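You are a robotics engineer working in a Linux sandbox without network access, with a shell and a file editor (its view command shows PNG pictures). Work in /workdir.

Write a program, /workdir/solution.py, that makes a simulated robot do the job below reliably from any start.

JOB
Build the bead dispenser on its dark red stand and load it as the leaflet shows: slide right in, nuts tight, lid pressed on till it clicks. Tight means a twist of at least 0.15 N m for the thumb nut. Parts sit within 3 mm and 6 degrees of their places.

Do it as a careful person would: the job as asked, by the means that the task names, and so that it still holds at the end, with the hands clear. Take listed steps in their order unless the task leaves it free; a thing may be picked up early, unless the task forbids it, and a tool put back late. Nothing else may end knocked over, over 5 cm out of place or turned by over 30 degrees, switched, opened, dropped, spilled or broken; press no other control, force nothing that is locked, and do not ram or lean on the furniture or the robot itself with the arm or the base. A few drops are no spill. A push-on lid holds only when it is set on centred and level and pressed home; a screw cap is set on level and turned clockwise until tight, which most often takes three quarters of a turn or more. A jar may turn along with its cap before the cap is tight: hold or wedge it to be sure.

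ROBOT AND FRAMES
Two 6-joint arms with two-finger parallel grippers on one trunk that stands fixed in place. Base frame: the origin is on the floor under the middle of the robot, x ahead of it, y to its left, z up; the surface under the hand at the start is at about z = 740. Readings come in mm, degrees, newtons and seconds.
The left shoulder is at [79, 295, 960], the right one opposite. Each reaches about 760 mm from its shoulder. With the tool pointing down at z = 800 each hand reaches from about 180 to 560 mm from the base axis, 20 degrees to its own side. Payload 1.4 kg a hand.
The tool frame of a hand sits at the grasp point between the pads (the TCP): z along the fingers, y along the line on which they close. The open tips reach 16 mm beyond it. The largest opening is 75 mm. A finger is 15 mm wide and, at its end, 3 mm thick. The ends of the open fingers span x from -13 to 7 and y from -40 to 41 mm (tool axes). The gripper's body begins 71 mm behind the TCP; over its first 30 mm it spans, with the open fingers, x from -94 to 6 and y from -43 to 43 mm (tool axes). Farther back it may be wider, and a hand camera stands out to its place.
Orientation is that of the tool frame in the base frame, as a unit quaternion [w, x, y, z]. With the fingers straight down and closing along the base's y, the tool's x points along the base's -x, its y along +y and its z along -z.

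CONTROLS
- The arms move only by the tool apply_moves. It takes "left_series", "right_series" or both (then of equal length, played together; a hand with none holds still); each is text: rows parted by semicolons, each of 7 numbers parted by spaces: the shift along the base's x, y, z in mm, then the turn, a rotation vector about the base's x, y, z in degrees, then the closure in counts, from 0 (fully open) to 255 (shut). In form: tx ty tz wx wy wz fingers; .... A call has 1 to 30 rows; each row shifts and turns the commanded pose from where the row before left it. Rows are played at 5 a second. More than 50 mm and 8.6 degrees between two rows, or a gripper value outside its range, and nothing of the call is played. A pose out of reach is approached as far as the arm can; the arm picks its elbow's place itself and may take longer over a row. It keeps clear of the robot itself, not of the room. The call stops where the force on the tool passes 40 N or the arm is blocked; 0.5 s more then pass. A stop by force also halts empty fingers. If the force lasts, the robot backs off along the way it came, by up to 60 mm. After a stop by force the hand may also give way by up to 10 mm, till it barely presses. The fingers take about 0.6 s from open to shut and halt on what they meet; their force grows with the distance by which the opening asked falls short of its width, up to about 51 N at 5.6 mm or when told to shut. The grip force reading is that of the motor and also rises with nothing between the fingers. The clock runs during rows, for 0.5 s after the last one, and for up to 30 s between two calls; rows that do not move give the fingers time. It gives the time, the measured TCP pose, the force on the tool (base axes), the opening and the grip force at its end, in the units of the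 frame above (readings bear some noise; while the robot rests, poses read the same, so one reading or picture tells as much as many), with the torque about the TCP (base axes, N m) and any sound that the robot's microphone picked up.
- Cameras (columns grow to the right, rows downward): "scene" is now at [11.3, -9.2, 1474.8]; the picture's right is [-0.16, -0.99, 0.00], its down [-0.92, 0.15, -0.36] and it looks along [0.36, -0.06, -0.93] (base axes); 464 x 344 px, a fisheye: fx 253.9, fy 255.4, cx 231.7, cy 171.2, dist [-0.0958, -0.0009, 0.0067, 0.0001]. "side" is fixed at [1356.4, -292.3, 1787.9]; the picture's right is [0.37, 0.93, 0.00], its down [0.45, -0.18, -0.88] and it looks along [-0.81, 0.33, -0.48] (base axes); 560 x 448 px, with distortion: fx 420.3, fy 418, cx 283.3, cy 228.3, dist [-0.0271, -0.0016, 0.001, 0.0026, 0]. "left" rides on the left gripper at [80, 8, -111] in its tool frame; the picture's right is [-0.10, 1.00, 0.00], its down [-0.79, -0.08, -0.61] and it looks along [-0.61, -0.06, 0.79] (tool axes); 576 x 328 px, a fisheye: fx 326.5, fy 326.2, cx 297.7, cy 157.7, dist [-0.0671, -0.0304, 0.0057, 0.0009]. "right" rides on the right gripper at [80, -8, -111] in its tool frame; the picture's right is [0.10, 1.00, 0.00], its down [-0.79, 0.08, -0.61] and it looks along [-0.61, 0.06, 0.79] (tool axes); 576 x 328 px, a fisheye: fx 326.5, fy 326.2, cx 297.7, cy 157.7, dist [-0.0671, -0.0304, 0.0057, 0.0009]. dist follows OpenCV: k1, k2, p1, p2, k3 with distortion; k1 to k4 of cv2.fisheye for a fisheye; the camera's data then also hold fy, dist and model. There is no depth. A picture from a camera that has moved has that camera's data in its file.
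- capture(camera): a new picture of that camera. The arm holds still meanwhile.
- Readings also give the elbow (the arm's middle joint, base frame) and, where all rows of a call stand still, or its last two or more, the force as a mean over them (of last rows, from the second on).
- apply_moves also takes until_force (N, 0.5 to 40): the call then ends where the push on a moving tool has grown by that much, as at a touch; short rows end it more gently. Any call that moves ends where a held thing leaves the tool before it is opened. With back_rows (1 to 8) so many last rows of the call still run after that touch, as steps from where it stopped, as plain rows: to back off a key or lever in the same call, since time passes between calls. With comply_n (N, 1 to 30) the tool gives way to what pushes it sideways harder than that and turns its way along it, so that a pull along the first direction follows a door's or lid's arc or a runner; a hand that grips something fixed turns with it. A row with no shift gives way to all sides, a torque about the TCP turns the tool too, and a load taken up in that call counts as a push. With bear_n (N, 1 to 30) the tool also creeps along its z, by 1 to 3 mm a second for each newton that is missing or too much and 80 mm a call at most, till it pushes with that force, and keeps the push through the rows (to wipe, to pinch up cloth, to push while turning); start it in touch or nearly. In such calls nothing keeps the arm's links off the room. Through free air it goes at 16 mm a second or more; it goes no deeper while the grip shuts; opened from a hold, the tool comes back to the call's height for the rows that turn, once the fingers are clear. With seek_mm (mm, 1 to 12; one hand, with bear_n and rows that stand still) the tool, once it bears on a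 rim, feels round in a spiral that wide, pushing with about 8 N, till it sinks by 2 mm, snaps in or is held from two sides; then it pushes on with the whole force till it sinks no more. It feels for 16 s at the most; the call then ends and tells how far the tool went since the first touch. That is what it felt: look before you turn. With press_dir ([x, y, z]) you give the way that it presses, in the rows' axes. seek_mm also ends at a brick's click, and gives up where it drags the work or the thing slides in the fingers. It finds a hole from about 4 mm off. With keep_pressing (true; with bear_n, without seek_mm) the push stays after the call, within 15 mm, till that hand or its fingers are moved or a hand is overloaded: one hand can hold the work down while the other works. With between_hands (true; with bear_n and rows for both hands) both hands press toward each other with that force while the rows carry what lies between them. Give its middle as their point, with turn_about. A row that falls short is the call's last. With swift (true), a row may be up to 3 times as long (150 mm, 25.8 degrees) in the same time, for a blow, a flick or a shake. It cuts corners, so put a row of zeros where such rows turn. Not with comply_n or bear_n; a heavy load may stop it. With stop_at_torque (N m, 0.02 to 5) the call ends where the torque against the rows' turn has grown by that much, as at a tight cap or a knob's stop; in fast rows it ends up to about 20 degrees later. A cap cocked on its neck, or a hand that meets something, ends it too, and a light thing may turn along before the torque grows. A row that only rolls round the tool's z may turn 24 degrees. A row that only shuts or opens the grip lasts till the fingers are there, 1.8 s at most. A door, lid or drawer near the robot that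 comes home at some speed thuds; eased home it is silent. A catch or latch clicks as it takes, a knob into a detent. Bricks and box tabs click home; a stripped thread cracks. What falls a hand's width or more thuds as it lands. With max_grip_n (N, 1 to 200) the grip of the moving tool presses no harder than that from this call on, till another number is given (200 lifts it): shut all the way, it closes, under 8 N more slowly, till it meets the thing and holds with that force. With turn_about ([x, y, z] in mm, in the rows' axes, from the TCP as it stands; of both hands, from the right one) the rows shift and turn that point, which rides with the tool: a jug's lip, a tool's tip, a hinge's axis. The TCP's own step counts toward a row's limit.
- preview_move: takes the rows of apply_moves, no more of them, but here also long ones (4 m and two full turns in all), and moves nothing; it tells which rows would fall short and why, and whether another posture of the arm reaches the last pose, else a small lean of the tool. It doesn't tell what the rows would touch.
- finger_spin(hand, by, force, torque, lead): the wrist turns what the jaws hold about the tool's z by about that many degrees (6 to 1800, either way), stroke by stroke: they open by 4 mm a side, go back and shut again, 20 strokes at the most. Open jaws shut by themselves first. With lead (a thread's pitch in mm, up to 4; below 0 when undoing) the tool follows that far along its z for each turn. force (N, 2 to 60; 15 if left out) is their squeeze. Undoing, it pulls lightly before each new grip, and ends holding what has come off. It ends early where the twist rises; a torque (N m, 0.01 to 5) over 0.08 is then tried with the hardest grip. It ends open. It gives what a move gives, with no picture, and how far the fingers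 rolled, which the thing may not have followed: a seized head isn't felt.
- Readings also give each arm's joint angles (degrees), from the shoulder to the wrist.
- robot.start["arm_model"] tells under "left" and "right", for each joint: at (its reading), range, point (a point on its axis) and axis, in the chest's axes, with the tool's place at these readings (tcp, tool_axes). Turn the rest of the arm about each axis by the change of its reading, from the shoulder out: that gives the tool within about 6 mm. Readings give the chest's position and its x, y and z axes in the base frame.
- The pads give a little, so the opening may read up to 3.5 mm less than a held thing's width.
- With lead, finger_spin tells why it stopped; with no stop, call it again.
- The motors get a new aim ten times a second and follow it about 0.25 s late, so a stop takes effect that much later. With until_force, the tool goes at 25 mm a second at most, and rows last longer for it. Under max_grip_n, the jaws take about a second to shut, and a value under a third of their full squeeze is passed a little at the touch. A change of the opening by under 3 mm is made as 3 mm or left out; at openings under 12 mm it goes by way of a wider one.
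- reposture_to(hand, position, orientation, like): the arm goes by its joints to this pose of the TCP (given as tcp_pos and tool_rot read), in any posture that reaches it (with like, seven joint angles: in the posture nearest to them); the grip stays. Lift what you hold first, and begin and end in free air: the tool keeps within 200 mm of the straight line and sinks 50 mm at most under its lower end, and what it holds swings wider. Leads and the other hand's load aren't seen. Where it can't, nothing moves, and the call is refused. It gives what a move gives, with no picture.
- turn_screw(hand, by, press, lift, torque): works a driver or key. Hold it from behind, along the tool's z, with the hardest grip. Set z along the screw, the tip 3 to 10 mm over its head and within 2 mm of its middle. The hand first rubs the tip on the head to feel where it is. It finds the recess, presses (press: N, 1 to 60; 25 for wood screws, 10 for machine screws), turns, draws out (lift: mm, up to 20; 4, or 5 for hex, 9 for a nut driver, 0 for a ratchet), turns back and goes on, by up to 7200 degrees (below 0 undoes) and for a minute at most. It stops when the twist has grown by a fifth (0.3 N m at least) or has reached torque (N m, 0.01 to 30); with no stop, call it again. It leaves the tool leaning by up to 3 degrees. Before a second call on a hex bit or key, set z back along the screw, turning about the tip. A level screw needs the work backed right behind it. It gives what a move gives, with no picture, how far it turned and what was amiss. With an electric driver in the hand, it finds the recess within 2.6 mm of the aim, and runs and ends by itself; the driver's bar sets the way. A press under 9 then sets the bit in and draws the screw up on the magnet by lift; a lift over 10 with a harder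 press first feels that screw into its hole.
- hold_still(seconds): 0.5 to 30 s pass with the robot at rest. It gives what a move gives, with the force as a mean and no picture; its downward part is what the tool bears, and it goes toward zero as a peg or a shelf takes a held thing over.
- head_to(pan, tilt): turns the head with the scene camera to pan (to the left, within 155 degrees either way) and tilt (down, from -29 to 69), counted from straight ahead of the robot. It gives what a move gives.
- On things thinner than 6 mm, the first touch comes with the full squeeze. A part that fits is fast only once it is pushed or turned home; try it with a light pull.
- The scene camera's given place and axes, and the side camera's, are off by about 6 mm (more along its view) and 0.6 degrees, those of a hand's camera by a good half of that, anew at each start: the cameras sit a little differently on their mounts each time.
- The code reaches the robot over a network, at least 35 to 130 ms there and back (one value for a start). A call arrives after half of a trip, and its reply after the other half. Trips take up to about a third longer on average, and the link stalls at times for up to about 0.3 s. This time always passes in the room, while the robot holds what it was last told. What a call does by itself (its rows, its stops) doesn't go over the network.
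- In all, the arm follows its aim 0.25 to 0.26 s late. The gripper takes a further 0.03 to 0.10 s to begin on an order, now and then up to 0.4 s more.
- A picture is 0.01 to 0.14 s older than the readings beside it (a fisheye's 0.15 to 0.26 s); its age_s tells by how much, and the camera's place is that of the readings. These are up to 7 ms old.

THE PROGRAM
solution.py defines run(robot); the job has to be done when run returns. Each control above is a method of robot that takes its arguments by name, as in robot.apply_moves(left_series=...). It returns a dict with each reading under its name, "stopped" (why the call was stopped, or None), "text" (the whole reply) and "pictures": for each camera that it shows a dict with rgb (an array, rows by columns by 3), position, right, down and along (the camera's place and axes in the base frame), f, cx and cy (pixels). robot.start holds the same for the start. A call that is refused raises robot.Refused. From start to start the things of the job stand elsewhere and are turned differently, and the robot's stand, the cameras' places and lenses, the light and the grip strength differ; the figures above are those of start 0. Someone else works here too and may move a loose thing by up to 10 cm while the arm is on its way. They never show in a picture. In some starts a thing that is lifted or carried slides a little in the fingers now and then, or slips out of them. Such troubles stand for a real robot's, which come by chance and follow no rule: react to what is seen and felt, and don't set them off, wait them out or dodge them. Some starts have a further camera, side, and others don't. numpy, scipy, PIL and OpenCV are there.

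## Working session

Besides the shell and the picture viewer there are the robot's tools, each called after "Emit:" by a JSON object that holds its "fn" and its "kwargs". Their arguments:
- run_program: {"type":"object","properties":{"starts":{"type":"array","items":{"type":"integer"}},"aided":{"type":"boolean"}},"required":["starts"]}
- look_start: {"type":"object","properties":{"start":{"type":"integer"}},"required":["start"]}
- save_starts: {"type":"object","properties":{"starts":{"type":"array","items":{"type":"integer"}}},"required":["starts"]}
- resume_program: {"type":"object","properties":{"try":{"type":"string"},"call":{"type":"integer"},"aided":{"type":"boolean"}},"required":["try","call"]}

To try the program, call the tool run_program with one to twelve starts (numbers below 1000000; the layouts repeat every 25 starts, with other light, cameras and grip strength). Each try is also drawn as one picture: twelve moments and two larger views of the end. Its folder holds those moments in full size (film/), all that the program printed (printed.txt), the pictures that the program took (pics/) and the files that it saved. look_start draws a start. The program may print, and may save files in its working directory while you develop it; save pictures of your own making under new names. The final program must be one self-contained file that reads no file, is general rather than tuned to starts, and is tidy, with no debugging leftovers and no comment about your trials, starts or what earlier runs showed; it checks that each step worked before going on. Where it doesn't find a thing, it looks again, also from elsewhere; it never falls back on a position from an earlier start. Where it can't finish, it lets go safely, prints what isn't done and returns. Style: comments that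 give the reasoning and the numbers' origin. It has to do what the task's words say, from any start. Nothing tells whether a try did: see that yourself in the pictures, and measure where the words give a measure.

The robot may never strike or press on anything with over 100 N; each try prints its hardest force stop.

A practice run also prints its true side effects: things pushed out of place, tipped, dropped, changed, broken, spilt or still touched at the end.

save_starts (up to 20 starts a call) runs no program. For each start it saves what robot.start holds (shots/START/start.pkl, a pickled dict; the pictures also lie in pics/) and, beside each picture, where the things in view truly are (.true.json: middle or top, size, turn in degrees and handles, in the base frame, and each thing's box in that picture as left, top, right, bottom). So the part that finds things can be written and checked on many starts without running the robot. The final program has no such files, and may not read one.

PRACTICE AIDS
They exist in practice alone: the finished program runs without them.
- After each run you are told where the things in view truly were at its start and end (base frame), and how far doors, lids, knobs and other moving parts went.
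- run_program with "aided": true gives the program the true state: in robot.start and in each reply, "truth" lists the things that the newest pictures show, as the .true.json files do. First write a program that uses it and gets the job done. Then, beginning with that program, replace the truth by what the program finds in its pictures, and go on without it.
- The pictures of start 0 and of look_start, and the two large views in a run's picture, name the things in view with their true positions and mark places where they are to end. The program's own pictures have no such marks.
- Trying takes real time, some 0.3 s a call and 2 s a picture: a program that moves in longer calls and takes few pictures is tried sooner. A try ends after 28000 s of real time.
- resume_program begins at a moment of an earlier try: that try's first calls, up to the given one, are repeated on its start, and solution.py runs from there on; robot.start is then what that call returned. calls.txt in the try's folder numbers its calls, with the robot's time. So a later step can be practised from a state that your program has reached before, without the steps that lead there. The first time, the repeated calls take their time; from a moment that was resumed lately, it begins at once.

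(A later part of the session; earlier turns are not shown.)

```bash
cd /workdir; cat src/c_vision.py src/g_find.py
```

```text
# -------------------------------------------------------------------- vision

def first_hits(rays, solids):
    """Which solid each unit ray from the origin meets first (-1: none), and how far off."""
    planes = np.float32(solids.swapaxes(0, 1))
    slope = (planes[..., :3].reshape(-1, 3) @ np.float32(rays.T)).reshape(*planes.shape[:2], -1)
    t = -planes[..., 3:] / (slope + 1e-12)
    enter = (t * (slope < 0)).max(0)
    distance = np.where(enter < np.where(slope < 0, np.inf, t).min(0), enter, np.inf)
    nearest = distance.min(0)
    return np.where(np.isfinite(nearest), distance.argmin(0), -1), nearest


def sample(image, uv, how=cv2.INTER_LINEAR):
    uv = uv.astype(np.float32)
    return cv2.remap(image, uv[..., 0], uv[..., 1], how, borderMode=cv2.BORDER_REPLICATE)


class Lens:
    """The fisheye model of the head and hand cameras, in camera axes."""

    def __init__(self, picture):
        self.f = np.array([picture["f"], picture.get("fy", picture["f"])])
        self.centre = np.array([picture["cx"], picture["cy"]])
        self.k = np.r_[np.asarray(picture.get("dist", [0] * 4), float)[3::-1], 1.0]
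        self.size = np.array(picture["rgb"].shape[1::-1])

    def project(self, points):
        r = np.maximum(norm(points[..., :2]), 1e-9)
        angle = np.minimum(np.arctan2(r, points[..., 2]), 1.25)
        scale = angle * np.polyval(self.k, angle ** 2) / r
        return self.centre + self.f * points[..., :2] * scale[..., None]

    def rays(self, uv):
        xy = (uv - self.centre) / self.f
        angle = d = np.maximum(norm(xy), 1e-9)
        for _ in range(10):
            angle = np.minimum(d / np.polyval(self.k, angle ** 2), 1.3)
        return np.concatenate([xy * (np.sin(angle) / d)[..., None], np.cos(angle)[..., None]], -1)

    def coarse_rays(self):
        return self.rays(np.stack(np.meshgrid(*[np.arange(0.0, n, 4) for n in self.size]), -1))

    def shows(self, points, border=4):
        # Beyond 58 degrees off the axis the lens is dark and smeared.
        uv = self.project(points)
        return (((uv > border) & (uv < self.size - 1 - border)).all(-1)
                & (points[..., 2] > np.cos(np.radians(58)) * norm(points)))


def camera_pose(picture):
    u, _, v = np.linalg.svd(np.array([picture["right"], picture["down"], picture["along"]]).T)
    return pose(picture["position"], u @ v)


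class Fit:
    """A fitted pose, the share of the outline that was found, and its covariance."""

    def __init__(self, T, score=0.0, count=0, cov=None):
        self.T, self.score, self.count, self.cov = T, score, count, cov


class View:
    """One picture, with its camera's pose and the solids that block its sight."""

    # Brightness, red against green and blue against yellow. Colour counts for
    # more than brightness, so that shadows make weaker edges than things do.
    MIX = np.array([[0.33, 0.33, 0.33], [0.9, -0.9, 0], [-0.45, -0.45, 0.9]], np.float32)

    def __init__(self, picture, T, hand=None, opening=0.0):
        self.lens, self.T, self.hand, self.opening = Lens(picture), T, hand, opening
        rgb = cv2.GaussianBlur(picture["rgb"].astype(np.float32) / 255, (0, 0), 0.6)
        self.mixed = rgb @ self.MIX.T
        hue, saturation, value = cv2.split(cv2.cvtColor(rgb, cv2.COLOR_RGB2HSV))
        self.vivid = saturation * value / (value + 0.04)

        def tint(middle, half, pale, full):
            return ramp(np.abs(wrap(hue - middle)), half + 10, half) * ramp(self.vivid, pale, full)

        # How much each pixel looks like each colour. Hues hold under any light;
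        # glare only makes things paler. Brass, white and clear things have no map.
        self.looks = np.zeros((HAND + 1,) + hue.shape, np.float32)
        self.looks[RED] = tint(351, 13, 0.2, 0.42)
        self.looks[WOOD] = tint(38, 16, 0.12, 0.32)
        self.looks[PURPLE] = tint(278, 24, 0.08, 0.26)
        # The catch cup's green has a hue near 150, that of the capsule cups near 130.
        self.looks[GREEN] = tint(150, 30, 0.2, 0.42) * ramp(hue, 122, 146)
        self.looks[DARK] = -np.log(self.mixed[..., 0] + 0.05) / 0.8

    def move_to(self, T):
        """Takes T as the camera's pose; the hand goes along."""
        if self.hand is not None:
            self.hand = T @ inv(self.T) @ self.hand
        self.T = T

    def surroundings(self, others=()):
        """Solids in camera axes, and colours, of the hand and of (shape, pose) pairs."""
        solids, colours = [np.zeros((0, FACETS + 2, 4))], []
        if self.hand is not None:
            solids.append(hand_solids(self.opening) @ inv(self.hand) @ self.T)
            colours += [HAND] * len(solids[-1])
        for shape, T in others:
            local = inv(T) @ self.T
            _, own, own_colours = shape.seen_from(local[:3, 3])
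            solids.append(own @ local)
            colours += own_colours
        return np.concatenate(solids), colours

    def scene(self, shape, T, around):
        """A shape's edges (own frame); all solids (camera axes), its own first;
        their colours, with that of the void at the end; and which are its own."""
        local = inv(T) @ self.T
        edges, solids, colours = shape.seen_from(local[:3, 3])
        own = np.arange(len(colours) + len(around[1]) + 1) < len(colours)
        return edges, np.concatenate([solids @ local, around[0]]), np.array(colours + around[1] + [NOTHING]), own

    def in_picture(self, edges, T):
        """Pixels and pixel normals of edge samples."""
        local = inv(self.T) @ T
        uv = self.lens.project(apply(local, edges[:, :3]))
        along = self.lens.project(apply(local, edges[:, :3] + 0.5 * edges[:, 3:6])) - uv
        return uv, along[:, ::-1] * [1, -1] / (norm(along)[:, None] + 1e-9)

    def visible_edges(self, shape, T, around):
        """The edge samples in sight, and the colours due on their two sides."""
        edges, solids, colours, own = self.scene(shape, T, around)
        points = apply(inv(self.T) @ T, edges[:, :3])
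        keep = self.lens.shows(points)
        edges, points = edges[keep], points[keep]
        uv, normal = self.in_picture(edges, T)
        rays = self.lens.rays(np.concatenate([uv - 0.6 * normal, uv + 0.6 * normal]))
        hit, distance = (a.reshape(2, -1) for a in first_hits(rays, solids))
        sides, covered = colours[hit], distance < norm(points) - 2.5
        # In sight: one side at least lies open, and nothing else is in front on either.
        keep = ~covered.all(0) & ~(covered & ~own[hit]).any(0) & (sides != HAND).all(0)
        keep &= (sides[0] != sides[1]) | (edges[:, 6] > 0)
        return edges[keep], sides[:, keep]

    def find_edges(self, uv, normal, sides, spread):
        """Offset along its normal, in pixels, of the likeliest edge; and its weight."""
        reach = np.ceil(2.5 * spread + 3)
        steps = np.arange(-reach, reach + 0.1, 0.5)
        grid = uv[:, None] + steps[:, None] * normal[:, None]
        along = 1.2 * (normal[:, ::-1] * [1, -1])[:, None]
        profile = sum(sample(self.mixed, grid + k * along, cv2.INTER_CUBIC) for k in (-1, 0, 1)) / 3
        strength = norm(profile[:, 6:-2] - profile[:, 2:-6])
        strength /= 0.7 * profile[..., 0].mean(1, keepdims=True) + 0.15
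        # An edge is likelier where the expected colours lie on the expected sides.
        agree = np.zeros_like(strength)
        for colour in set(sides.ravel()) - {NOTHING, WHITE, CLEAR, BRASS}:
            look = sample(self.looks[colour], grid)
            sign = (sides[1] == colour).astype(float) - (sides[0] == colour)
            agree += sign[:, None] * (look[:, 8:] - look[:, :-8])
        plain = (sides[0] == sides[1]) | np.isin(sides, (WHITE, CLEAR, BRASS)).any(0)
        agree = np.clip(2 * agree + np.where(plain, 0.7, 0.25)[:, None], 0, 1)
        steps, inner = steps[5:-5], strength[:, 1:-1]
        peak = (inner >= strength[:, :-2]) & (inner > strength[:, 2:])
        merit = peak * ramp(inner, 0.02, 0.4) ** 0.5 * agree[:, 1:-1] * np.exp(-0.5 * (steps / spread) ** 2)
        i, j = np.arange(len(uv)), merit.argmax(1)
        a, b, c = strength[i, j], strength[i, j + 1], strength[i, j + 2]
        weight = ramp(b, 0.03, 0.12) * agree[i, j + 1] * (merit[i, j] > 0)
        offset = steps[j] + 0.25 * (a - c) / np.minimum(a - 2 * b + c, -1e-6)
        return np.where(weight > 0, offset, 0), weight

    def fit(self, shape, T0, doubt, others=(), spread=4.0, centre=None):
        """Fits a shape's outline, starting at the pose T0.

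        `doubt` gives the standard deviations of T0 along and about the base
        axes (turning about `centre`), or its covariance; `spread` is the likely
        error in pixels.
        """
        centre = T0[:3, 3] if centre is None else centre
        around, prior = self.surroundings(others), np.linalg.inv(doubt if np.ndim(doubt) > 1 else np.diag(np.square(doubt)))
        x, T = np.zeros(6), T0
        spreads = [s for s in (16, 11, 8, 5.5, 4, 3, 2) if s <= spread] + [1.5, 1.2, 1.0]
        for k, s in enumerate(spreads):
            if k % 3 == 0 or k == len(spreads) - 1:
                edges, sides = self.visible_edges(shape, T, around)
            if len(edges) < 8:
                return Fit(T0)
            uv, normal = self.in_picture(edges, T)
            offset, weight = self.find_edges(uv, normal, sides, s)
            points, to_camera = apply(T, edges[:, :3]), inv(self.T)
            moves = [np.broadcast_to(a, points.shape) for a in np.eye(3)]
            moves += [np.cross(np.radians(a), points - centre - x[:3]) for a in np.eye(3)]
            J = np.stack([((self.lens.project(apply(to_camera, points + 0.01 * m)) - uv) * normal).sum(1)
                          for m in moves], 1) / 0.01
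            step = np.zeros(6)
            for k in range(5):
                # Cauchy weights let stray edges fade; a sample is good to about s pixels.
                w = weight / (1 + ((offset - J @ step) / ((0.5 if k else 2) * s)) ** 2) / s ** 2
                H = J.T @ (J * w[:, None]) + prior
                step = np.linalg.solve(H, J.T @ (w * offset) - prior @ x)
            x = x + step
            T = twist(x, centre) @ T0
        score = (weight * (np.abs(offset - J @ step) < 0.9)).mean()
        return Fit(T, score, len(edges), np.linalg.inv(H))

    def fit_around(self, shape, T0, doubt, shifts, others=(), spread=4.0, centre=None):
        """The best of the fits that start `shifts` mm to either side across the line of sight."""
        best = Fit(T0)
        for a, b in sorted(itertools.product(shifts, shifts), key=norm):
            start = shifted(T0, self.T[:3, :2] @ [a, b])
            found = self.fit(shape, start, doubt, others, spread, centre)
            if found.score * found.count ** 0.5 > 1.03 * best.score * best.count ** 0.5:
                best = found
            if best.score > 0.8:
                break
        return best

    def colour_match(self, shape, T, colour, others=()):
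        """How much the shape's visible area looks like `colour`, how much the band
        around it does, and which share of the area is in sight."""
        edges, solids, colours, own = self.scene(shape, T, self.surroundings(others))
        uv = self.lens.project(apply(inv(self.T) @ T, edges[:, :3]))
        low, high = uv.min(0), uv.max(0)
        pad = 0.12 * (high - low).max() + 2
        grid = np.stack(np.meshgrid(*np.linspace(low - pad, high + pad, 26).T), -1)
        rays = self.lens.rays(grid.reshape(-1, 2))
        alone = first_hits(rays, solids[own[:-1]])[0]
        hit, shown = first_hits(rays, solids)[0], self.lens.shows(rays, 1)
        look = sample(self.looks[colour], grid).ravel()
        inside = shown & own[hit] & (colours[hit] == colour)
        outside = shown & (alone < 0) & ~np.isin(colours[hit], (colour, HAND))
        return (look[inside].sum() / max(inside.sum(), 1), look[outside].sum() / max(outside.sum(), 1),
                inside.sum() / max((colours[alone] == colour).sum(), 1))

    def expected(self, others):
        """The colour that known things give every fourth pixel; HAND also beyond the lens's rim."""
        solids, colours = self.surroundings(others)
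        rays = self.lens.coarse_rays()
        hit = np.array([first_hits(row, solids)[0] for row in rays])
        return np.where(self.lens.shows(rays, 1), np.array(colours + [NOTHING])[hit], HAND)

    def at(self, image, points, shrunk=1):
        """One of the view's images, read where the points show."""
        return sample(image, self.lens.project(apply(inv(self.T), points))[None] / shrunk)[0]

    def on_level(self, uv, z):
        """Where the pixels' rays meet the level z."""
        rays = self.lens.rays(np.asarray(uv, float)) @ self.T[:3, :3].T
        return self.T[:3, 3] + rays * ((z - self.T[2, 3]) / np.minimum(rays[..., 2:], -1e-3))


# ------------------------------------------------------------------ searching

# What each kind shows from above, in the order of search, large before small:
# how many there are, the height of the top, its half length, half width and
# corner radius, and its colour. The wooden rest matters as the beads' support.
TOPS = {"cover": (1, 6, 54, 36, 4, PURPLE), "slide": (1, 19, 67, 17, 0, WOOD),
        "rest": (1, 11, 75, 25, 0, WOOD), "lid": (1, 10, 0, 0, 21, PURPLE),
        "cup": (1, 16, 0, 0, 22, GREEN), "bead": (3, 12, 0, 0, 10.5, PURPLE),
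        "nut": (2, 12, 0, 0, 11, BRASS), "tube": (1, 78, 0, 0, 19, WHITE)}


def correlate(image, kernel):
    return cv2.filter2D(np.float32(image), -1, np.float32(kernel), borderType=cv2.BORDER_CONSTANT)


def hints(view, stand, kind, others):
    """The places and yaws at which a view looks most like the top of this kind.

    The picture is mapped onto the level of that top, where it has its true
    outline, and is matched by the direction of its edges and by colour.
    """
    _, level, a, b, corner, colour = TOPS[kind]
    pitch = 4 if a else 2
    grid = apply(stand, area_grid(pitch) + level * UP)
    local = apply(inv(view.T), grid)
    uv = view.lens.project(local)
    free = ~np.isin(view.expected(others), (HAND, RED, colour))
    free = sample(cv2.erode(np.float32(free), np.ones((2, 2))), uv / 4) * view.lens.shows(local) * (norm(local) < 600)

    def mapped(image):
        return sample(cv2.GaussianBlur(image, (0, 0), 0.3 * pitch), uv)

    # Squaring the gradient as a complex number drops its sign and keeps its direction.
    image = mapped(view.mixed)
    slope = (cv2.Sobel(image, -1, 1, 0) + 1j * cv2.Sobel(image, -1, 0, 1)) / 8
    slope = (slope * slope).sum(-1) / (0.7 * image[..., 0] + 0.15) ** 2
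    slope *= ramp(np.abs(slope) ** 0.5, 0.01, 0.06) * free / (np.abs(slope) + 1e-9)
    # Brass and clear plastic mirror anything, but aren't purple, green or red.
    plain = colour in (BRASS, WHITE)
    look = -mapped(view.looks[PURPLE] + view.looks[GREEN] + view.looks[RED]) if plain else mapped(view.looks[colour]) * free
    steps = pitch * np.arange(-int((a + corner + 14) / pitch), int((a + corner + 14) / pitch) + 1)
    patch = np.stack([*np.meshgrid(steps, steps), 0 * np.outer(steps, steps)], -1)
    yaws, merits = np.arange(0, 180 if a else 1, 10), []
    for yaw in yaws:
        out = gaps(patch, [(0, 0, yaw, a, b, corner, 999)], table=False)
        rim, inside, band = np.exp(-0.5 * (out / pitch) ** 2), out < 0, (out > 2) & (out < 10)
        rim = rim / rim.sum() * np.exp(2j * np.arctan2(*np.gradient(out)))
        merits.append(correlate(slope.real, rim.real) + correlate(slope.imag, rim.imag)
                      + correlate(look, inside / inside.sum() - (0 if plain else 0.7) * band / band.sum()))
    best, found = np.max(merits, 0), []
    while len(found) < 5 and best.max() > (0.4 if plain else 0.65):
        i, j = np.unravel_index(best.argmax(), best.shape)
        found.append((grid[i, j], yaw_of(stand) + yaws[np.argmax([m[i, j] for m in merits])]))
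        best[norm(grid - grid[i, j]) < b + corner + 4] = 0
    return found


def likeness(view, kind, fit, others):
    """How like the part a fitted outline is, from 0 to 1, and the share of it in sight."""
    inside, outside, share = view.colour_match(SHAPES[kind], fit.T, TOPS[kind][5], others)
    if kind == "nut":
        # Brass shows anything from black to white, but the bore is darker than the face.
        dark = view.at(view.looks[DARK], apply(fit.T, np.vstack([[0, 0, 13.9], circle(7, 13.9, n=12)[:, :3]])))
        return fit.score * ramp(dark[0] - np.median(dark[1:]), 0, 0.4), share
    if kind == "tube":
        # The clear body leaves only faint edges; the collar has next to no colour.
        vivid = view.at(view.vivid, apply(fit.T, circle(17, 80)[:, :3])).mean()
        return min(1.0, 1.25 * fit.score) * ramp(vivid, 0.4, 0.2), share
    # Glare pales the large flat tops of the cover and the wooden parts.
    return fit.score * ramp(inside - 0.5 * outside, 0, 0.8 if kind == "cup" else 0.5 if kind in ROUND else 0.3), share


class Finder(Cell):

    def lookouts(self, arm, cells):
        """Hand poses to search from, and how well each shows each cell, from 0 to 1."""
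        out, swing, height, turn, lean = np.array(list(itertools.product(
            (220, 300, 380, 460), range(-75, 61, 15), (150, 210), (-70, -35, 0, 35, 70), (-20, 0))), float).T
        swing *= SIDE[arm.side]
        points = shoulder(arm.side) * [1, 1, 0] + np.c_[
            out * np.cos(np.radians(swing)), out * np.sin(np.radians(swing)), TABLE + height]
        hands = hand_at(points, swing + turn, lean)
        hands = hands[(arm.slack(hands) > 6) & (points[:, 0] > 230)
                      & (clearance(hands, hand_balls(arm.side, 0), self.obstacles()) > 45)]
        cameras, lens = hands @ arm.mount, arm.lens
        # The shut fingers, widened by half a small part, hide the same pixels from everywhere.
        rays = lens.coarse_rays()
        free = first_hits(rays.reshape(-1, 3), hand_solids(0) @ arm.mount)[0] < 0
        free = cv2.erode(np.float32(free.reshape(rays.shape[:2]) & lens.shows(rays)), np.ones((9, 9)))
        local, back = apply(inv(cameras), cells), cameras[:, None, :3, 3] - cells
        worth = sample(free, lens.project(local) / 4)
        worth *= ramp(norm(back), 540, 330) * ramp(back[..., 2] / norm(back), 0.45, 0.75)
        for z in (25, 50, 75):
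            worth *= gaps(cells + back * z / back[..., 2:], [self.block()]) > 5
        return hands, worth

    def resting(self, view, point, yaw):
        """The pose of a part whose top shows at `point`: on the rest, the board or the table."""
        ray = (point - view.T[:3, 3]) / (point[2] - view.T[2, 3])
        for support in [p.prisms()[0] for p in self.parts if p.kind == "rest"] + [self.board()]:
            p = point + ray * (support[6] - TABLE)
            if gaps(p * [1, 1, 0], [support], table=False) < 0:
                return upright([p[0], p[1], support[6]], yaw)
        return upright([point[0], point[1], TABLE], yaw)

    def rate(self, views, kind, T):
        """How like a part at T the views look, from 0 to 1, and its pose in the best of them."""
        others, total, weights, best = self.others(), 0.0, 0.3, (0.0, T)
        for view in views:
            top = apply(inv(view.T), T[:3, 3] + TOPS[kind][1] * UP)
            if norm(top) < 600 and view.lens.shows(top, -20):
                doubt = [4, 4, 1, 0.2, 0.2, 0.01 if kind in ROUND else 5]
                fit = view.fit_around(SHAPES[kind], T, doubt, (-4, 0, 4) if kind == "nut" else (0,), others, 5.5)
                like, share = likeness(view, kind, fit, others)
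                weight = ramp(share, 0.3, 0.9) * ramp(norm(top), 620, 350) * (fit.count >= 15)
                total, weights = total + like * weight, weights + weight
                best = max(best, (like * weight, fit.T), key=lambda b: b[0])
        return total / weights, best[1]

    def candidates(self, views, kind, memory):
        """Rated poses of a kind, best first; `memory` keeps each view's hints."""
        others, poses = self.others(), []
        for view in views:
            if (view, kind) not in memory:
                memory[view, kind] = hints(view, self.stand, kind, others)
            for point, yaw in memory[view, kind]:
                for turn in (0, 180) if kind == "slide" else (0,):
                    poses.append(self.rate([view], kind, self.resting(view, point, yaw + turn)))
        found = []
        for rating, T in sorted(poses, key=lambda p: -p[0]):
            taken = [other for _, other in found] + [p.T for p in self.parts if p.kind == kind]
            if rating > 0.12 and len(found) < 6 and all(norm(T[:3, 3] - other[:3, 3]) > 14 for other in taken):
                found.append(self.rate(views, kind, T))
        return sorted(found, key=lambda p: -p[0])

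    def missing(self, kind):
        return TOPS[kind][0] - sum(p.kind == kind for p in self.parts)

    def identify(self, views, least, memory):
        """Adds the missing parts that are rated over `least`; gives the places of likely others."""
        unsure = []
        for kind in filter(self.missing, TOPS):
            for rating, T in self.candidates(views, kind, memory)[:self.missing(kind)]:
                if rating > least and all(norm(T[:3, 3] - p.T[:3, 3]) > 14 for p in self.parts if p.kind == kind):
                    self.parts.append(Part(kind, upright(T[:3, 3], yaw_of(T))))
                else:
                    unsure.append(T[:3, 3])
        return unsure

    def map_clutter(self, views):
        """Marks where the table is bare, and where only strong colour has shown 14 mm above it."""
        points = apply(self.stand, area_grid(8).reshape(-1, 3) + 14 * UP)
        for view in views:
            free = cv2.erode(np.float32(view.expected(self.others()) == NOTHING), np.ones((4, 4)))
            local = apply(inv(view.T), points)
            seen = (view.at(free, points, 4) > 0.5) & view.lens.shows(local) & (norm(local) < 500) & (self.bare <= 0)
            self.bare[seen] = np.where(view.at(view.vivid, points)[seen] > 0.42, -1, 1)

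    def search(self, lost=()):
        """Looks until all missing parts are found; first around the places of those `lost`.

        Each view is taken from where most of what is still unseen shows, so
        that a part hidden by the stand or by glare is seen from another side.
        """
        cells = apply(self.stand, area_grid(20).reshape(-1, 3))
        cells = cells[np.minimum(radius("left", cells), radius("right", cells)) < 720]

        def around(places, width):
            return sum(np.exp(-(norm(cells[:, :2] - p[:2]) / width) ** 2) for p in places)

        weights = ramp(norm(cells - self.stand[:3, 3]), 800, 300) * (0.03 if lost else 1) + around(lost, 110)
        spots = [(arm, *self.lookouts(arm, cells)) for arm in self.arms.values()]
        views, memory = [], {}
        for count in range(1, 25):
            arm, hands, worth = max(spots, key=lambda s: (s[2] @ weights).max())
            k = (worth @ weights).argmax()
            weights *= 1 - 0.8 * worth[k]
            worth[k] = 0
            arm.closure = 255
            self.travel(arm, hands[k])
            views.append(self.look(arm, learn=True))
            if count >= (2 if lost else 8) and count % 2 == 0:
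                # Parts rate 0.5 to 0.9 and look-alikes under 0.35. With many views, less has to do.
                unsure = self.identify(views, 0.45 if count < 14 else 0.33 if count < 20 else 0.25, memory)
                weights += 10 * weights.mean() * around(unsure, 30)
                if not any(map(self.missing, TOPS)):
                    break
        self.map_clutter(views)
        absent = [kind for kind in TOPS if kind != "rest" and self.missing(kind)]
        if absent:
            raise Stuck("can't find: " + ", ".join(absent))
```

```bash
cd /workdir; cat dev/wrap.py dev/main.py dev/sub.py dev/truth.py dev/stops.py dev/paths.py dev/pics.py; cat tmp/t4.py; ls runs
```

```text
# ---- dev harness
import pickle, os, time, traceback
np.set_printoptions(precision=2,suppress=True,linewidth=170)
class Logged:
    def __init__(s,robot,replay=None):
        s._r=robot; s.Refused=robot.Refused; s.start=robot.start; s.log=[('start',{},s._pack(robot.start))]; s.truth=robot.start.get('truth')
    def _pack(s,r):
        r=dict(r)
        if 'pictures' in r:
            r['pictures']={k:dict(p,rgb=cv2.imencode('.png',p['rgb'])[1].tobytes()) for k,p in r['pictures'].items()}
        return r
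    def __getattr__(s,name):
        def call(**kw):
            try: r=getattr(s._r,name)(**kw)
            except s.Refused as e:
                s.log.append((name,kw,('refused',str(e)))); print('REFUSED',name,e); raise
            s.log.append((name,kw,s._pack(r)))
            if 'truth' in r: s.truth=r['truth']
            return r
        return call
    def note(s,k,v): s.log.append(('note',k,v))
    def save(s): pickle.dump(s.log,open('log.pkl','wb'))

KIND={'dispenser slide':'slide','dispenser cover':'cover','dispenser tube':'tube','catch cup':'cup','gumball bead':'bead','thumb nut':'nut','dispenser lid':'lid','bead rest':'rest'}
HH={'nut':7,'tube':41,'lid':6.5,'cup':9.3,'cover':10.4,'slide':18.5,'bead':9.7}
def _true_error(c,part):
    """believed minus true in the stand frame (needs the stand's true place from tmp/true_stands.json), then true tilt"""
    R=c.robot
    if not R.truth: return ''
    import json
    TS=json.load(open('/workdir/tmp/true_stands.json'))
    t=min(TS,key=lambda t:norm(np.subtract(t[:2],c.stand[:2,3])))
    if norm(np.subtract(t[:2],c.stand[:2,3]))>22: return ''
    S=upright([*t[:2],TABLE],t[2]); P=apply(inv(c.stand)@part.T,[0,0,HH[part.kind]])
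    L=[(P-apply(inv(S),t['centre']),t['tilt']) for t in R.truth if KIND.get(t['name'])==part.kind]
    if not L: return ''
    e,tilt=min(L,key=lambda e:norm(e[0])); return f'TRUE {e.round(1)} tilt {tilt}'
Handler.true_error=_true_error
_run=run
def run(robot):
    import contextlib,sys
    cv2.setNumThreads(1)
    R=Logged(robot)
    with open('out.txt','w',buffering=1) as f, contextlib.redirect_stdout(sys.stdout if type(robot).__name__=='Fake' else f):
        try: _run(R)
        except Exception: traceback.print_exc(file=sys.stdout)
        print('cpu',time.process_time())
    R.save()
def sub(p,*pairs):
    p='/workdir/src/'+p; s=open(p).read()
    for a,b in pairs:
        assert s.count(a)==1,(p,a,s.count(a))
        s=s.replace(a,b)
    open(p,'w').write(s)
"""truth.py RUN name lo hi : true places of a thing in the logged replies, with openings."""
import sys,pickle
L=[e for e in pickle.load(open(sys.argv[1]+'/log.pkl','rb')) if e[0]!='note']
for i in range(int(sys.argv[3]),min(int(sys.argv[4])+1,len(L))):
    r=L[i][2]
    if isinstance(r,tuple): continue
    t=[(t['centre'],t['tilt']) for t in r.get('truth',[]) if sys.argv[2] in t['name']]
    print(i,L[i][0][:5],r.get('left_opening'),r.get('right_opening'),r.get('left_grip_force'),r.get('right_grip_force'),t)
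import sys,pickle,re
L=[e for e in pickle.load(open(sys.argv[1]+'/log.pkl','rb')) if e[0]!='note']
lo,hi=(int(sys.argv[2]),int(sys.argv[3])) if len(sys.argv)>2 else (0,len(L))
for i,e in enumerate(L):
    if not lo<=i<=hi or i==0: continue
    if isinstance(e[2],tuple): print(i,e[2]); continue
    r=e[2]; x=[l for l in r['text'].split('\n') if not l.startswith(('left','right','chest','head','clock','stops so far','picture'))]
    if e[0]=='apply_moves' and (x or len(sys.argv)>4):
        s='left' if 'left_series' in e[1] else 'right'
        print(i,s[0],e[1][s+'_series'].count(';')+1,r[s+'_tcp_pos'],r[s+'_joint angles'],r[s+'_force'],' | '.join(x)[:260])
"""paths.py RUN calls : clearance along the commanded rows of those calls, by ball."""
import sys; sys.path.insert(0,'/workdir/dev')
from replay import *
run=sys.argv[1]; calls=[int(c) for c in sys.argv[2].split(',')]
src=open(run+'/solution.py').read()
m=types.ModuleType('sol'); exec(compile(src,'sol','exec'),m.__dict__)
fake=Fake(pickle.load(open(run+'/log.pkl','rb'))); fake.L=fake.L[:max(calls)+2]
m.time=types.SimpleNamespace(sleep=lambda t:0,process_time=lambda:0)
J=[None]; init=m.Cell.__init__
def i2(s,r): J[0]=s; init(s,r)
m.Cell.__init__=i2
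play=m.Arm.play
def p2(s,aims,**k):
    if fake.i+1 in calls:
        j=J[0]; balls=j.balls(s); P=j.obstacles(); print('CALL',fake.i+1,file=sys.stderr)
        for A in aims:
            H=s.local@s.model(m.joints(s.side,A)); pts=m.apply(H,balls[:,:3]); g=m.gaps(pts,P)-balls[:,3]; k_=g.argmin()
            print(' ',H[:3,3].round(),m.joints(s.side,A).round(),'gap',round(g.min()),'ball',balls[k_],pts[k_].round(),file=sys.stderr)
    return play(s,aims,**k)
m.Arm.play=p2; os.chdir('/tmp')
try:
    with contextlib.redirect_stdout(io.StringIO()): m.run(fake)
except End as e: print(e)
"""pics.py RUN : lists captures; pics.py RUN scale cols c1,c2.. shows raw pictures (no replay)."""
import sys,pickle,cv2,numpy as np
sys.path.insert(0,'/workdir/dev')
from replay import grid
L=[e for e in pickle.load(open(sys.argv[1]+'/log.pkl','rb')) if e[0]!='note']
if len(sys.argv)==2:
    print(' '.join(f"{i}{e[1]['camera'][0]}@{e[2]['clock']:.0f}" if 'clock' in e[2] else f"{i}{e[1]['camera'][0]}" for i,e in enumerate(L) if e[0]=='capture')); sys.exit()
ims=[]
for c in sys.argv[4].split(','):
    e=L[int(c)]; k,p=next(iter(e[2]['pictures'].items())); im=cv2.imdecode(np.frombuffer(p['rgb'],np.uint8),1)[...,::-1]
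    if k!='scene': im=cv2.rotate(im,cv2.ROTATE_180)
    if len(sys.argv)>5: x0,x1,y0,y1=map(int,sys.argv[5].split(',')); im=im[y0:y1,x0:x1]
    s=float(sys.argv[2]); im=cv2.resize(im,None,fx=s,fy=s,interpolation=cv2.INTER_CUBIC).copy(); cv2.putText(im,c,(3,14),0,.5,(0,255,255),1); ims.append(im)
grid(ims,int(sys.argv[3]))
import pickle,re,types,glob,json,numpy as np
from scipy.optimize import minimize
np.set_printoptions(precision=1,suppress=True,linewidth=170)
m=types.ModuleType('s'); exec(''.join(open(f).read() for f in sorted(glob.glob('src/[a-e]*.py'))),m.__dict__)
P=[p for p in pickle.load(open('runs/014_start17/prev.pkl','rb')) if 'joint' not in p[2]['text']]
T=np.array([p[0] for p in P]);y=np.array(['body' in p[2]['text'] for p in P]); q=m.joints('right',T)
def G(x,T=T):
    B=np.array([(x[0],0,x[1],x[2]),(x[3],x[4],x[5],x[6]),(x[3],-x[4],x[5],x[6]),(-44,0,x[7],x[8])])
    return m.gaps(m.apply(T,B[:,:3]),[(5,0,0,125,425,0,840),(x[9],-300,0,0,0,x[10],x[11])],table=False)-B[:,3]
x0=np.array([-10,-10,50,-44,40,-90,60,-170,70,70,45,980.])
def loss(x): return np.logaddexp(0,np.where(y,1,-1)*G(x).min(1)/3).sum()+((x-x0)**2).sum()/2000
r=minimize(loss,x0,method='Powell'); x=r.x; g=G(x).min(1); print(x,r.fun,((g<0)!=y).sum(),np.sort(g[y])[-12:],np.sort(g[~y])[:12])
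for i in np.argsort(-np.where(y,g,-999))[:8]: print(round(g[i]),T[i,:3,3].round(),q[i].round(),G(x)[i].round(),P[i][2]['text'][28:110])
002_start1
003_start1
004_start1
005_start1
006_start1
006_start2
006_start3
007_start14
007_start17
007_start6
008_start14
008_start17
008_start5
008_start6
009_start13
009_start14
009_start17
010_start12
010_start13
010_start14
010_start17
011_start12
011_start14
011_start17
012_start0
012_start14
012_start2
012_start3
012_start4
012_start5
012_start8
012_start9
013_start12
013_start14
013_start17
013_start3
013_start5
014_start17
```

```bash
cd /workdir; cat dev/replay.py dev/hook.py; cat runs/013_start17/out.txt | cut -c1-200 | head -150
```

```text
import os; os.environ["OPENBLAS_NUM_THREADS"]="1"
"""replay.py RUN [--src FILE] : re-runs a logged try offline; collects views with their fits in VIEWS."""
import sys,pickle,types,io,contextlib,os,numpy as np,cv2
np.set_printoptions(precision=2,suppress=True,linewidth=170)
def unpack(r):
    r=dict(r)
    if 'pictures' in r: r['pictures']={k:dict(p,rgb=cv2.imdecode(np.frombuffer(p['rgb'],np.uint8),1)) for k,p in r['pictures'].items()}
    return r
class End(BaseException): pass
class Fake:
    class Refused(Exception): pass
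    def __init__(s,log): s.L=[e for e in log if e[0]!='note']; s.start=unpack(s.L[0][2]); s.i=0
    def __getattr__(s,name):
        def call(**kw):
            s.i+=1
            if s.i>=len(s.L): raise End('log ends')
            n,k,r=s.L[s.i]
            if n!=name: raise End(f'diverged at call {s.i}: {name} vs {n}')
            if isinstance(r,tuple): raise s.Refused(r[1])
            return unpack(r)
        return call
def replay(run,src=None,quiet=True,upto=None):
    m=types.ModuleType('sol'); exec(compile(open(src or run+'/solution.py').read(),'sol','exec'),m.__dict__)
    fake=Fake(pickle.load(open(run+'/log.pkl','rb')))
    if upto: fake.L=fake.L[:upto+1]
    m.time=types.SimpleNamespace(sleep=lambda t:0,time=__import__('time').time,process_time=__import__('time').process_time)
    rec={}; init=m.View.__init__; fit=m.View.fit; cur=[None]
    def init2(s,picture,*a,**k): init(s,picture,*a,**k); s.call=fake.i; rec[fake.i]=dict(picture=picture,fits=[],T=s.T,hand=s.hand,opening=s.opening)
    def fit2(s,shape,T0,doubt,others=(),*a,**k):
        f=fit(s,shape,T0,doubt,others,*a,**k); rec[s.call]['fits'].append((shape,T0,f,list(others),s.T,s.hand)); return f
    m.View.__init__=init2; m.View.fit=fit2; cwd=os.getcwd(); os.chdir('/tmp')
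    try:
        with contextlib.redirect_stdout(io.StringIO() if quiet else sys.stdout): m.run(fake)
    except End as e: print(e)
    os.chdir(cwd); m.View.__init__=init; m.View.fit=fit
    return m,rec,fake
def overlay(m,r,call,s=1.5,minscore=0.0):
    v=m.View(r['picture'],r['T'],r['hand'],r['opening']); im=cv2.resize(r['picture']['rgb'][...,::-1],None,fx=s,fy=s,interpolation=cv2.INTER_CUBIC).copy()
    last={}
    for e in r['fits']:
        k=(id(e[0]),tuple(np.round(e[2].T[:2,3]/25))) if e[0].ball or len(e[0].solids)<4 else id(e[0])
        if k not in last or e[2].score*e[2].count**.5>=.95*last[k][2].score*last[k][2].count**.5: last[k]=e
    txt=str(call)
    for n,(shape,T0,f,others,T,hand) in enumerate(last.values()):
        if f.score<minscore: continue
        v.T,v.hand=T,hand; E,_=v.visible_edges(shape,f.T,getattr(v,'blockers',getattr(v,'surroundings',0))(others)); col=[(0,255,0),(255,255,0),(0,0,255),(255,0,255),(0,160,255)][n%5]
        if len(E):
            for u in v.in_picture(E,f.T)[0]: cv2.circle(im,tuple(np.round((u+.5)*s-.5).astype(int)),1,col,-1)
        txt+=f' | {f.score:.2f}/{f.count}'
    if r['hand'] is not None: im=cv2.rotate(im,cv2.ROTATE_180).copy()
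    cv2.putText(im,txt,(3,14),0,.45,(0,0,0),3);cv2.putText(im,txt,(3,14),0,.45,(0,255,255),1); return im
def grid(ims,cols,out='/workdir/tmp/m.png'):
    h=max(i.shape[0] for i in ims);w=max(i.shape[1] for i in ims);rows=(len(ims)+cols-1)//cols
    M=np.zeros((rows*h,cols*w,3),np.uint8)
    for k,i in enumerate(ims): r,c=divmod(k,cols);M[r*h:r*h+i.shape[0],c*w:c*w+i.shape[1]]=i
    cv2.imwrite(out,M)
if __name__=='__main__':
    # replay.py run scale cols idx,idx,... (indices into the list of pictures; a:b ranges)
    m,rec,f=replay(sys.argv[1]); calls=sorted(rec); print(calls); pick=[]
    for t in sys.argv[4].split(','):
        if ':' in t: a,b=t.split(':'); pick+=calls[int(a) if a else None:int(b) if b else None]
        elif t[0]=='c': pick.append(int(t[1:]))
        else: pick.append(calls[int(t)])
    grid([overlay(m,rec[c],c,float(sys.argv[2])) for c in pick],int(sys.argv[3]))
"""hooked(run, upto, after): replays and calls after(m, job, arm, call, aims, options) after each play."""
import sys; sys.path.insert(0,'/workdir/dev')
from replay import *
def hooked(run,upto,after):
    m=types.ModuleType('sol'); exec(compile(open(run+'/solution.py').read(),'sol','exec'),m.__dict__)
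    fake=Fake(pickle.load(open(run+'/log.pkl','rb'))); fake.L=fake.L[:upto+1]
    m.time=types.SimpleNamespace(sleep=lambda t:0,process_time=lambda:0)
    J=[None]; init=m.Cell.__init__
    def i2(s,r): J[0]=s; init(s,r)
    m.Cell.__init__=i2; play=m.Arm.play; out=sys.stdout
    def p2(s,aims,**k):
        r=play(s,aims,**k)
        with contextlib.redirect_stdout(out): after(m,J[0],s,fake.i,aims,k)
        return r
    m.Arm.play=p2; cwd=os.getcwd(); os.chdir('/tmp')
    try:
        with contextlib.redirect_stdout(io.StringIO()): m.run(fake)
    except End as e: print(e)
    os.chdir(cwd); return m,J[0]
stand 0.8069378543915839 (array([ 422.33, -371.06,  739.68]), np.float64(-134.28856572922882))
left mount [-7.42 -5.35  3.55 -0.15  0.03  0.14] off [-1.08  0.59  0.16  0.77  1.6  -0.94 -2.29 -3.81 -0.85]
right mount [-2.28 -4.94  1.57 -0.01  0.07  0.09] off [ 0.08  0.04  0.07  0.77 -3.34 -4.68 10.3  -6.62 -0.06]
STEP slide 30.6
TAKE slide right 0.0 0 180 [444.17  -5.64 740.65]
  refit 0.89 0.89 99 [2.6  1.6  1.91 0.29 0.43 0.54]
  refit 0.88 0.88 90 [ 0.24 -0.66 -0.08 -0.    0.19 -0.04]
  refit 0.86 0.86 65 [ 0.17 -0.46 -0.17  0.09  0.11 -0.03]
  closed 14.6 [-0.52  0.16 -0.98]
   held 0.84 31 [-0.87  0.77  0.96  0.33  0.15 -0.06] anchor 0.0 0
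   held 0.81 32 [ 0.29 -0.34 -0.   -0.5  -0.62 -0.09] anchor 0.93 132
   held 0.85 33 [-0.11  0.1  -0.07  0.24  0.35 -0.05] anchor 0.89 95
  line [-2.37 -0.1  10.25 -0.16  0.34  0.32] TRUE [ 0.6 -0.2 -0.6] tilt 1
   held 0.84 31 [-0.08  0.08 -0.03  0.2   0.22 -0.02] anchor 0.95 86
  line [-0.6  -0.05 -0.2   0.24  0.23 -0.22] TRUE [ 0.8 -0.3 -0. ] tilt 1
   held 0.84 31 [ 0.01  0.   -0.02 -0.01  0.    0.02] anchor 0.98 84
  line [ 0.07 -0.81 -0.3  -0.   -0.15 -0.16] TRUE [ 0.2 -0.1 -0.1] tilt 0
   held 0.84 31 [ 0.01  0.   -0.01 -0.01 -0.01  0.01] anchor 0.98 84
  line [ 0.12 -0.94 -0.18  0.02 -0.2  -0.22] TRUE [ 0.3 -0.   0. ] tilt 0
   held 0.67 31 [-0.03 -0.02 -0.08 -0.02  0.07 -0.01] anchor 0.9 80
  peck 0 0 False in by 4.4 [-0.76  0.22  2.16 -0.18 -0.29  0.1 ] [0.4, 0.9, 1.6] TRUE [ 0.9 -0.4 -0.3] tilt 1
  left 0.99 82 [-0.85 -0.72  0.26 -0.15 -0.11 -0.03] TRUE [ 0.7 -0.2 -0.2] tilt 0
STEP cover 30.6
TAKE cover right 5.9 25 145 [ 623.62 -196.1   741.91]
  refit 0.84 0.84 103 [ 5.09 -0.21  0.06  0.43 -0.38 -0.18]
  refit 0.86 0.86 104 [ 0.21  1.24 -0.42  0.05 -0.17  0.23]
  refit 0.76 0.76 103 [ 0.06  0.45 -0.24  0.04 -0.02  0.06]
  closed 35.2 [ 0.81 -0.34  0.26]
   held 0.71 94 [ 0.3   0.3   0.45  0.15 -0.11  0.05] anchor 0.0 0
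   held 0.75 94 [-0.06  0.14 -0.05 -0.08 -0.05 -0.23] anchor 0.8 137
   held 0.76 94 [ 0.07 -0.14 -0.01 -0.05 -0.11  0.17] anchor 0.5 47
  line [-3.77  0.    8.35  0.22  0.5   0.62] TRUE [ 0.8  0.2 -0.2] tilt 1
   held 0.77 94 [-0.01  0.02  0.   -0.05 -0.01 -0.  ] anchor 0.43 45
  line [-0.32 -0.04 -1.08 -0.13  0.14 -0.04] TRUE [-0.2 -0.2 -0.7] tilt 1
   held 0.75 94 [-0.02 -0.   -0.   -0.01  0.01  0.02] anchor 0.4 52
  peck 0 0 False in by 5.8 [ 0.84 -0.04  1.35 -0.08  0.01 -0.03] [-0.3, -1.3, 1.2] TRUE [-0.1 -0.5 -1.6] tilt 1
  left 0.72 98 [ 0.84 -0.43  0.11 -0.11 -0.8   0.37] TRUE [0.8 0.8 0.2] tilt 0
STEP nut 1 30.6
TAKE nut right 2.8 0 230 [ 563.32 -361.3   739.25]
  refit 0.68 0.68 93 [ 0.64  0.31  0.34  0.03 -0.   -0.  ]
  refit 0.69 0.69 93 [ 0.11  0.09  0.08 -0.03  0.   -0.  ]
  refit 0.61 0.45 93 [-0.39 -0.73 -0.04 -0.04 -0.01  0.  ]
  closed 21.1 [ 1.37  1.1  -0.01]
   held 0.56 52 [-0.25  0.38  0.44 -1.31 -0.18 -0.  ] anchor 0.85 129
   held 0.59 52 [ 0.1  -0.1  -0.01 -0.74 -0.17  0.  ] anchor 0.59 224
   held 0.69 52 [-0.11 -0.03 -0.01 -0.14  0.02 -0.  ] anchor 0.59 216
  line [-1.48  1.49 12.72 -0.54 -0.46  0.2 ] TRUE [-0.7 -1.1 -1.3] tilt 2
   held 0.68 52 [ 0.07  0.01 -0.01 -0.07  0.05 -0.  ] anchor 0.75 194
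  line [ 0.36 -1.16 -0.19 -0.56 -0.03  0.05] TRUE [-0.1 -0.7 -1.2] tilt 3
   held 0.68 52 [-0.03 -0.01 -0.01 -0.08  0.07 -0.  ] anchor 0.74 191
  line [ 0.53 -0.78 -0.83 -0.17 -0.01  0.2 ] TRUE [-0.5 -0.8 -0.8] tilt 3
   held 0.67 52 [-0.01 -0.   -0.01 -0.06  0.06 -0.  ] anchor 0.74 187
  line [ 0.43 -1.3  -0.62 -0.04 -0.09  0.02] TRUE [-0.8 -1.2 -0.6] tilt 3
   held 0.71 52 [-0.06 -0.01 -0.   -0.1   0.07 -0.  ] anchor 0.77 182
  peck 0 0 False in by 0.7 [-0.82 -1.12  5.8  -0.36  0.01  0.06] [1.0, -0.2, 14.5] TRUE [-0.1 -1.2 -0.7] tilt 3
   held 0.7 52 [-0.01  0.01 -0.01  0.01  0.09 -0.  ] anchor 0.73 183
  peck 0 0 True in by 0.6 [-0.36 -1.49  7.09 -0.5   0.54  0.02] [0.6, 1.1, 17.6] TRUE [-0.6 -1.1 -0.6] tilt 3
   held 0.68 52 [ 0.02  0.   -0.02  0.08  0.02 -0.  ] anchor 0.72 187
  line [ 0.54 -1.62 -2.45 -0.16  0.61  0.16] TRUE [-0.7 -0.8 -0.5] tilt 4
   held 0.68 52 [ 0.03  0.04  0.    0.09 -0.01 -0.  ] anchor 0.73 192
  line [-0.05 -0.32 -0.45  0.24  0.13  0.09] TRUE [-0.4 -1.5 -0.4] tilt 4
   held 0.89 53 [ 0.06 -0.24  0.08 -2.1  -0.46 -0.  ] anchor 0.72 186
  peck 0 0 False in by 5.1 [-0.91  2.27  2.23  0.71  0.12 -0.03] [2.8, 0.7, 5.1] TRUE [-0.1 -1.5 -0.1] tilt 0
  left 0.91 94 [-0.11  0.95 -0.57 -1.5  -0.14 -0.  ] TRUE [ 0.  -1.2 -0.6] tilt 0
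TIGHTEN right 0 5 125
  turn 120 0.3 20.8 [0.16, 0.61, 0.04] [5.8, -2.6, 2.8] 
  turn 120 0.7 19.8 [0.15, 0.31, 0.07] [5.2, -2.8, 3.0] 
  turn 119 1.0 21.0 [0.2, 0.47, 0.03] [6.3, -2.6, 1.2] 
  turn 119 1.3 20.8 [-0.16, 0.01, 0.07] [4.1, -0.9, 1.1] 
  turn 120 1.7 19.8 [-0.15, -0.08, 0.04] [1.6, -0.5, 0.6] 
  turn 119 2.0 21.1 [-0.01, 0.42, 0.07] [6.5, -2.2, 0.7] 
  turn 120 2.3 20.6 [0.09, 0.32, 0.04] [5.6, -2.9, 2.3] 
  turn 119 2.7 19.8 [-0.07, 0.14, 0.09] [4.9, -1.8, 1.8] 
  turn 119 3.0 21.1 [-0.24, 0.13, 0.02] [4.0, -1.3, 2.1] 
  turn 119 3.3 20.6 [-0.17, -0.07, 0.03] [1.9, -0.8, 0.3] 
  turn 119 3.6 19.8 [-0.23, -0.08, 0.05] [2.3, -0.3, 2.0] 
  turn 119 4.0 21.1 [0.12, -0.06, 0.09] [5.3, -1.2, -0.3] 
  turn 119 4.3 19.8 [0.02, 0.24, 0.03] [5.3, -1.2, 1.2] 
  turn 119 4.6 20.6 [-0.18, -0.13, 0.08] [3.6, -2.5, 0.4] 
  turn 119 5.0 21.0 [0.04, 0.31, 0.07] [4.7, -1.5, 3.7] 
  turn 119 5.3 19.7 [0.18, 0.38, 0.03] [5.8, -2.2, 1.1] 
  turn 119 5.6 20.8 [-0.21, -0.25, 0.03] [1.6, 0.1, 2.5] 
  turn 119 6.0 20.6 [-0.09, 0.26, 0.06] [4.1, -2.2, 0.9] 
  turn 55 6.1 19.7 [-0.05, 0.17, -0.07] [0.6, -0.3, 0.8] stopped in row 12 (right hand): the torque grew by the amoun
  turn 12 6.2 19.7 [-0.11, -0.1, -0.17] [-0.3, 0.5, -0.7] stopped in row 5 (right hand): the torque grew by the amount
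  turn 14 6.2 19.7 [-0.04, 0.18, -0.08] [0.1, -0.4, 0.1] stopped in row 5 (right hand): the torque grew by the amount
STEP nut 2 30.6
TAKE nut right 2.8 0 55 [ 409.31 -142.94  738.33]
  refit 0.71 0.71 95 [ 3.26 -2.18  0.3   0.04  0.   -0.  ]
  refit 0.69 0.69 94 [-0.63  0.84  0.    0.04  0.03 -0.  ]
  refit 0.65 0.65 94 [-0.57  0.39  0.4  -0.05 -0.06 -0.  ]
  closed 20.3 [-0.33 -0.53 -0.18]
   held 0.63 49 [ 0.3  -0.13  0.23  0.7   0.23 -0.  ] anchor 0.0 0
   held 0.73 49 [-0.01  0.12 -0.    0.73  0.22 -0.  ] anchor 0.78 238
   held 0.76 50 [-0.15 -0.   -0.02  0.19  0.01 -0.  ] anchor 0.84 203
  line [-0.3   0.66 10.78  0.5   0.08  0.76] TRUE [ 0.3  0.4 -1.2] tilt 1
   held 0.76 50 [ 0.01  0.   -0.01 -0.09  0.17 -0.  ] anchor 0.88 175
  line [ 1.27  2.08 -0.28 -0.07  0.1   0.21] TRUE [ 1.   0.5 -1.3] tilt 1
   held 0.73 50 [ 0.02 -0.01  0.01  0.1  -0.07 -0.  ] anchor 0.86 185
  line [ 2.59 -0.42  1.37  0.2  -0.31 -0.2 ] TRUE [ 0.5  0.3 -1.6] tilt 1
   held 0.75 50 [-0.01 -0.   -0.01  0.01 -0.   -0.  ] anchor 0.86 178
  line [-0.01  0.57 -0.64  0.25  0.08 -0.15] TRUE [ 0.9 -0.1 -0.6] tilt 1
   held 0.86 50 [-0.17  0.16 -0.09  0.29  0.59  0.  ] anchor 0.89 163
  peck 0 0 False in by 5.5 [-0.75 -0.99  1.93 -0.13  0.02 -0.03] [-1.8, -0.6, 5.1] TRUE [ 0.9 -0.4 -0.5] tilt 0
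  left 0.92 94 [-0.57 -0.36 -0.66  0.79  0.27 -0.  ] TRUE [ 1.2 -0.5 -0.7] tilt 0
TIGHTEN right 0 25 145
  turn 119 0.3 19.8 [-0.22, -0.01, 0.08] [2.4, -0.2, 5.4] 
  turn 119 0.7 21.1 [-0.03, 0.01, 0.03] [4.1, -1.2, 1.9] 
  turn 119 1.0 20.5 [-0.06, 0.05, 0.04] [3.0, -0.5, 4.8] 
  turn 119 1.3 19.8 [-0.11, 0.07, 0.06] [4.2, -0.5, 4.2] 
  turn 119 1.6 21.1 [-0.04, -0.13, 0.07] [3.5, -1.6, 1.9] 
  turn 119 2.0 20.3 [-0.1, -0.16, 0.11] [-3.7, 0.2, -0.3] 
  turn 119 2.3 20.0 [-0.07, -0.15, 0.06] [3.7, -0.9, 1.4] 
  turn 120 2.6 21.1 [-0.06, 0.06, 0.04] [-1.8, 0.8, 0.8] 
  turn 120 3.0 20.3 [-0.04, 0.17, 0.09] [3.4, -1.3, 0.8] 
  turn 119 3.3 20.2 [0.0, 0.08, 0.05] [4.2, -1.6, 2.2] 
  turn 119 3.6 21.1 [-0.13, -0.21, 0.1] [-2.4, -1.0, 2.2] 
  turn 119 4.0 19.8 [0.01, -0.35, 0.04] [2.9, -1.0, 0.0] 
  turn 120 4.3 20.6 [-0.21, -0.11, 0.09] [-1.3, -0.5, 0.1] 
  turn 119 4.6 21.1 [-0.15, -0.38, 0.06] [0.3, -0.8, 1.7] 
  turn 119 5.0 19.8 [-0.07, -0.42, 0.1] [-3.7, 1.1, 0.3] 
  turn 120 5.3 21.0 [-0.07, -0.43, 0.08] [-6.7, 0.0, -0.3] 
  turn 119 5.6 20.8 [-0.16, -0.29, 0.05] [2.8, 0.0, 0.6] 
  turn 120 6.0 19.8 [-0.11, -0.04, 0.08] [1.3, -0.2, 1.6] 
  turn 39 6.1 21.1 [-0.12, 0.14, -0.02] [-0.2, 0.5, -0.1] stopped in row 9 (right hand): the torque grew by the amount
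  turn 26 6.1 19.5 [-0.21, 0.07, -0.17] [-0.6, 0.4, -0.2] stopped in row 8 (right hand): the torque grew by the amount
  turn 2 6.2 21.1 [-0.17, -0.08, -0.17] [3.3, 0.8, 2.1] stopped in row 4 (right hand): the torque grew by the amount
STEP catch cup 30.6
TAKE cup right 3.0 0 35 [ 440.21 -469.89  740.54]
  refit 0.86 0.86 84 [ 0.5  -0.89 -0.11 -0.12 -0.04 -0.  ]
  refit 0.78 0.78 84 [-0.12 -0.15  0.27 -0.07 -0.04  0.  ]
  refit 0.77 0.77 76 [ 0.38  0.29  0.15 -0.07  0.01 -0.  ]
  closed 42.6 [-0.59 -0.29 -0.73]
   held 0.71 60 [-0.07 -0.73  0.49  0.36  0.35  0.  ] anchor 0.87 49
   held 0.75 60 [ 0.01  0.02 -0.03 -0.13 -0.03 -0.  ] anchor 0.82 126
   held 0.78 50 [ 0.07  0.02 -0.04  0.08 -0.04 -0.  ] anchor 0.58 127
  line [-0.02 -3.53  9.72 -0.25  0.08  2.  ] TRUE [1.1 0.2 1. ] tilt 1
   held 0.76 42 [ 0.    0.02 -0.03  0.13  0.26  0.  ] anchor 0.63 124
  line [ 1.32 -1.07  0.21  0.23  0.26  0.21] TRUE [0.6 0.2 1.5] tilt 1
   held 0.75 45 [-0.03  0.02 -0.    0.04  0.04  0.  ] anchor 0.69 117
  line [ 0.08 -0.69 -0.22 -0.13  0.03 -0.12] TRUE [1.2 0.4 1.1] tilt 0
   held 0.78 30 [-0.15 -0.06 -0.01 -0.05  0.34 -0.  ] anchor 0.64 91
  line [-1.27 -0.97  2.69 -0.21  0.18 -0.11] TRUE [0.9 0.4 1. ] tilt 0
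   held 0.82 25 [ 0.09  0.06 -0.01 -0.04  0.35 -0.  ] anchor 0.64 92
  line [ 0.68 -0.95  0.56 -0.28  0.16 -0.1 ] TRUE [0.9 0.4 0.9] tilt 0
   held 0.83 23 [-0.09 -0.03 -0.01  0.11  0.05  0.  ] anchor 0.63 88
  line [ 0.79 -0.58 -0.5  -0.07  0.11  0.24] TRUE [0.6 0.2 0.8] tilt 0
   held 0.83 23 [-0.01  0.01 -0.01  0.11  0.04 -0.  ] anchor 0.65 89
  line [ 0.95 -0.5  -0.33  0.04  0.17  0.24] TRUE [0.4 0.3 1. ] tilt 0
  left 0.89 48 [-0.1  -0.11  0.23  0.24 -0.39 -0.  ] TRUE [ 1.  -0.8  0.5] tilt 0
```

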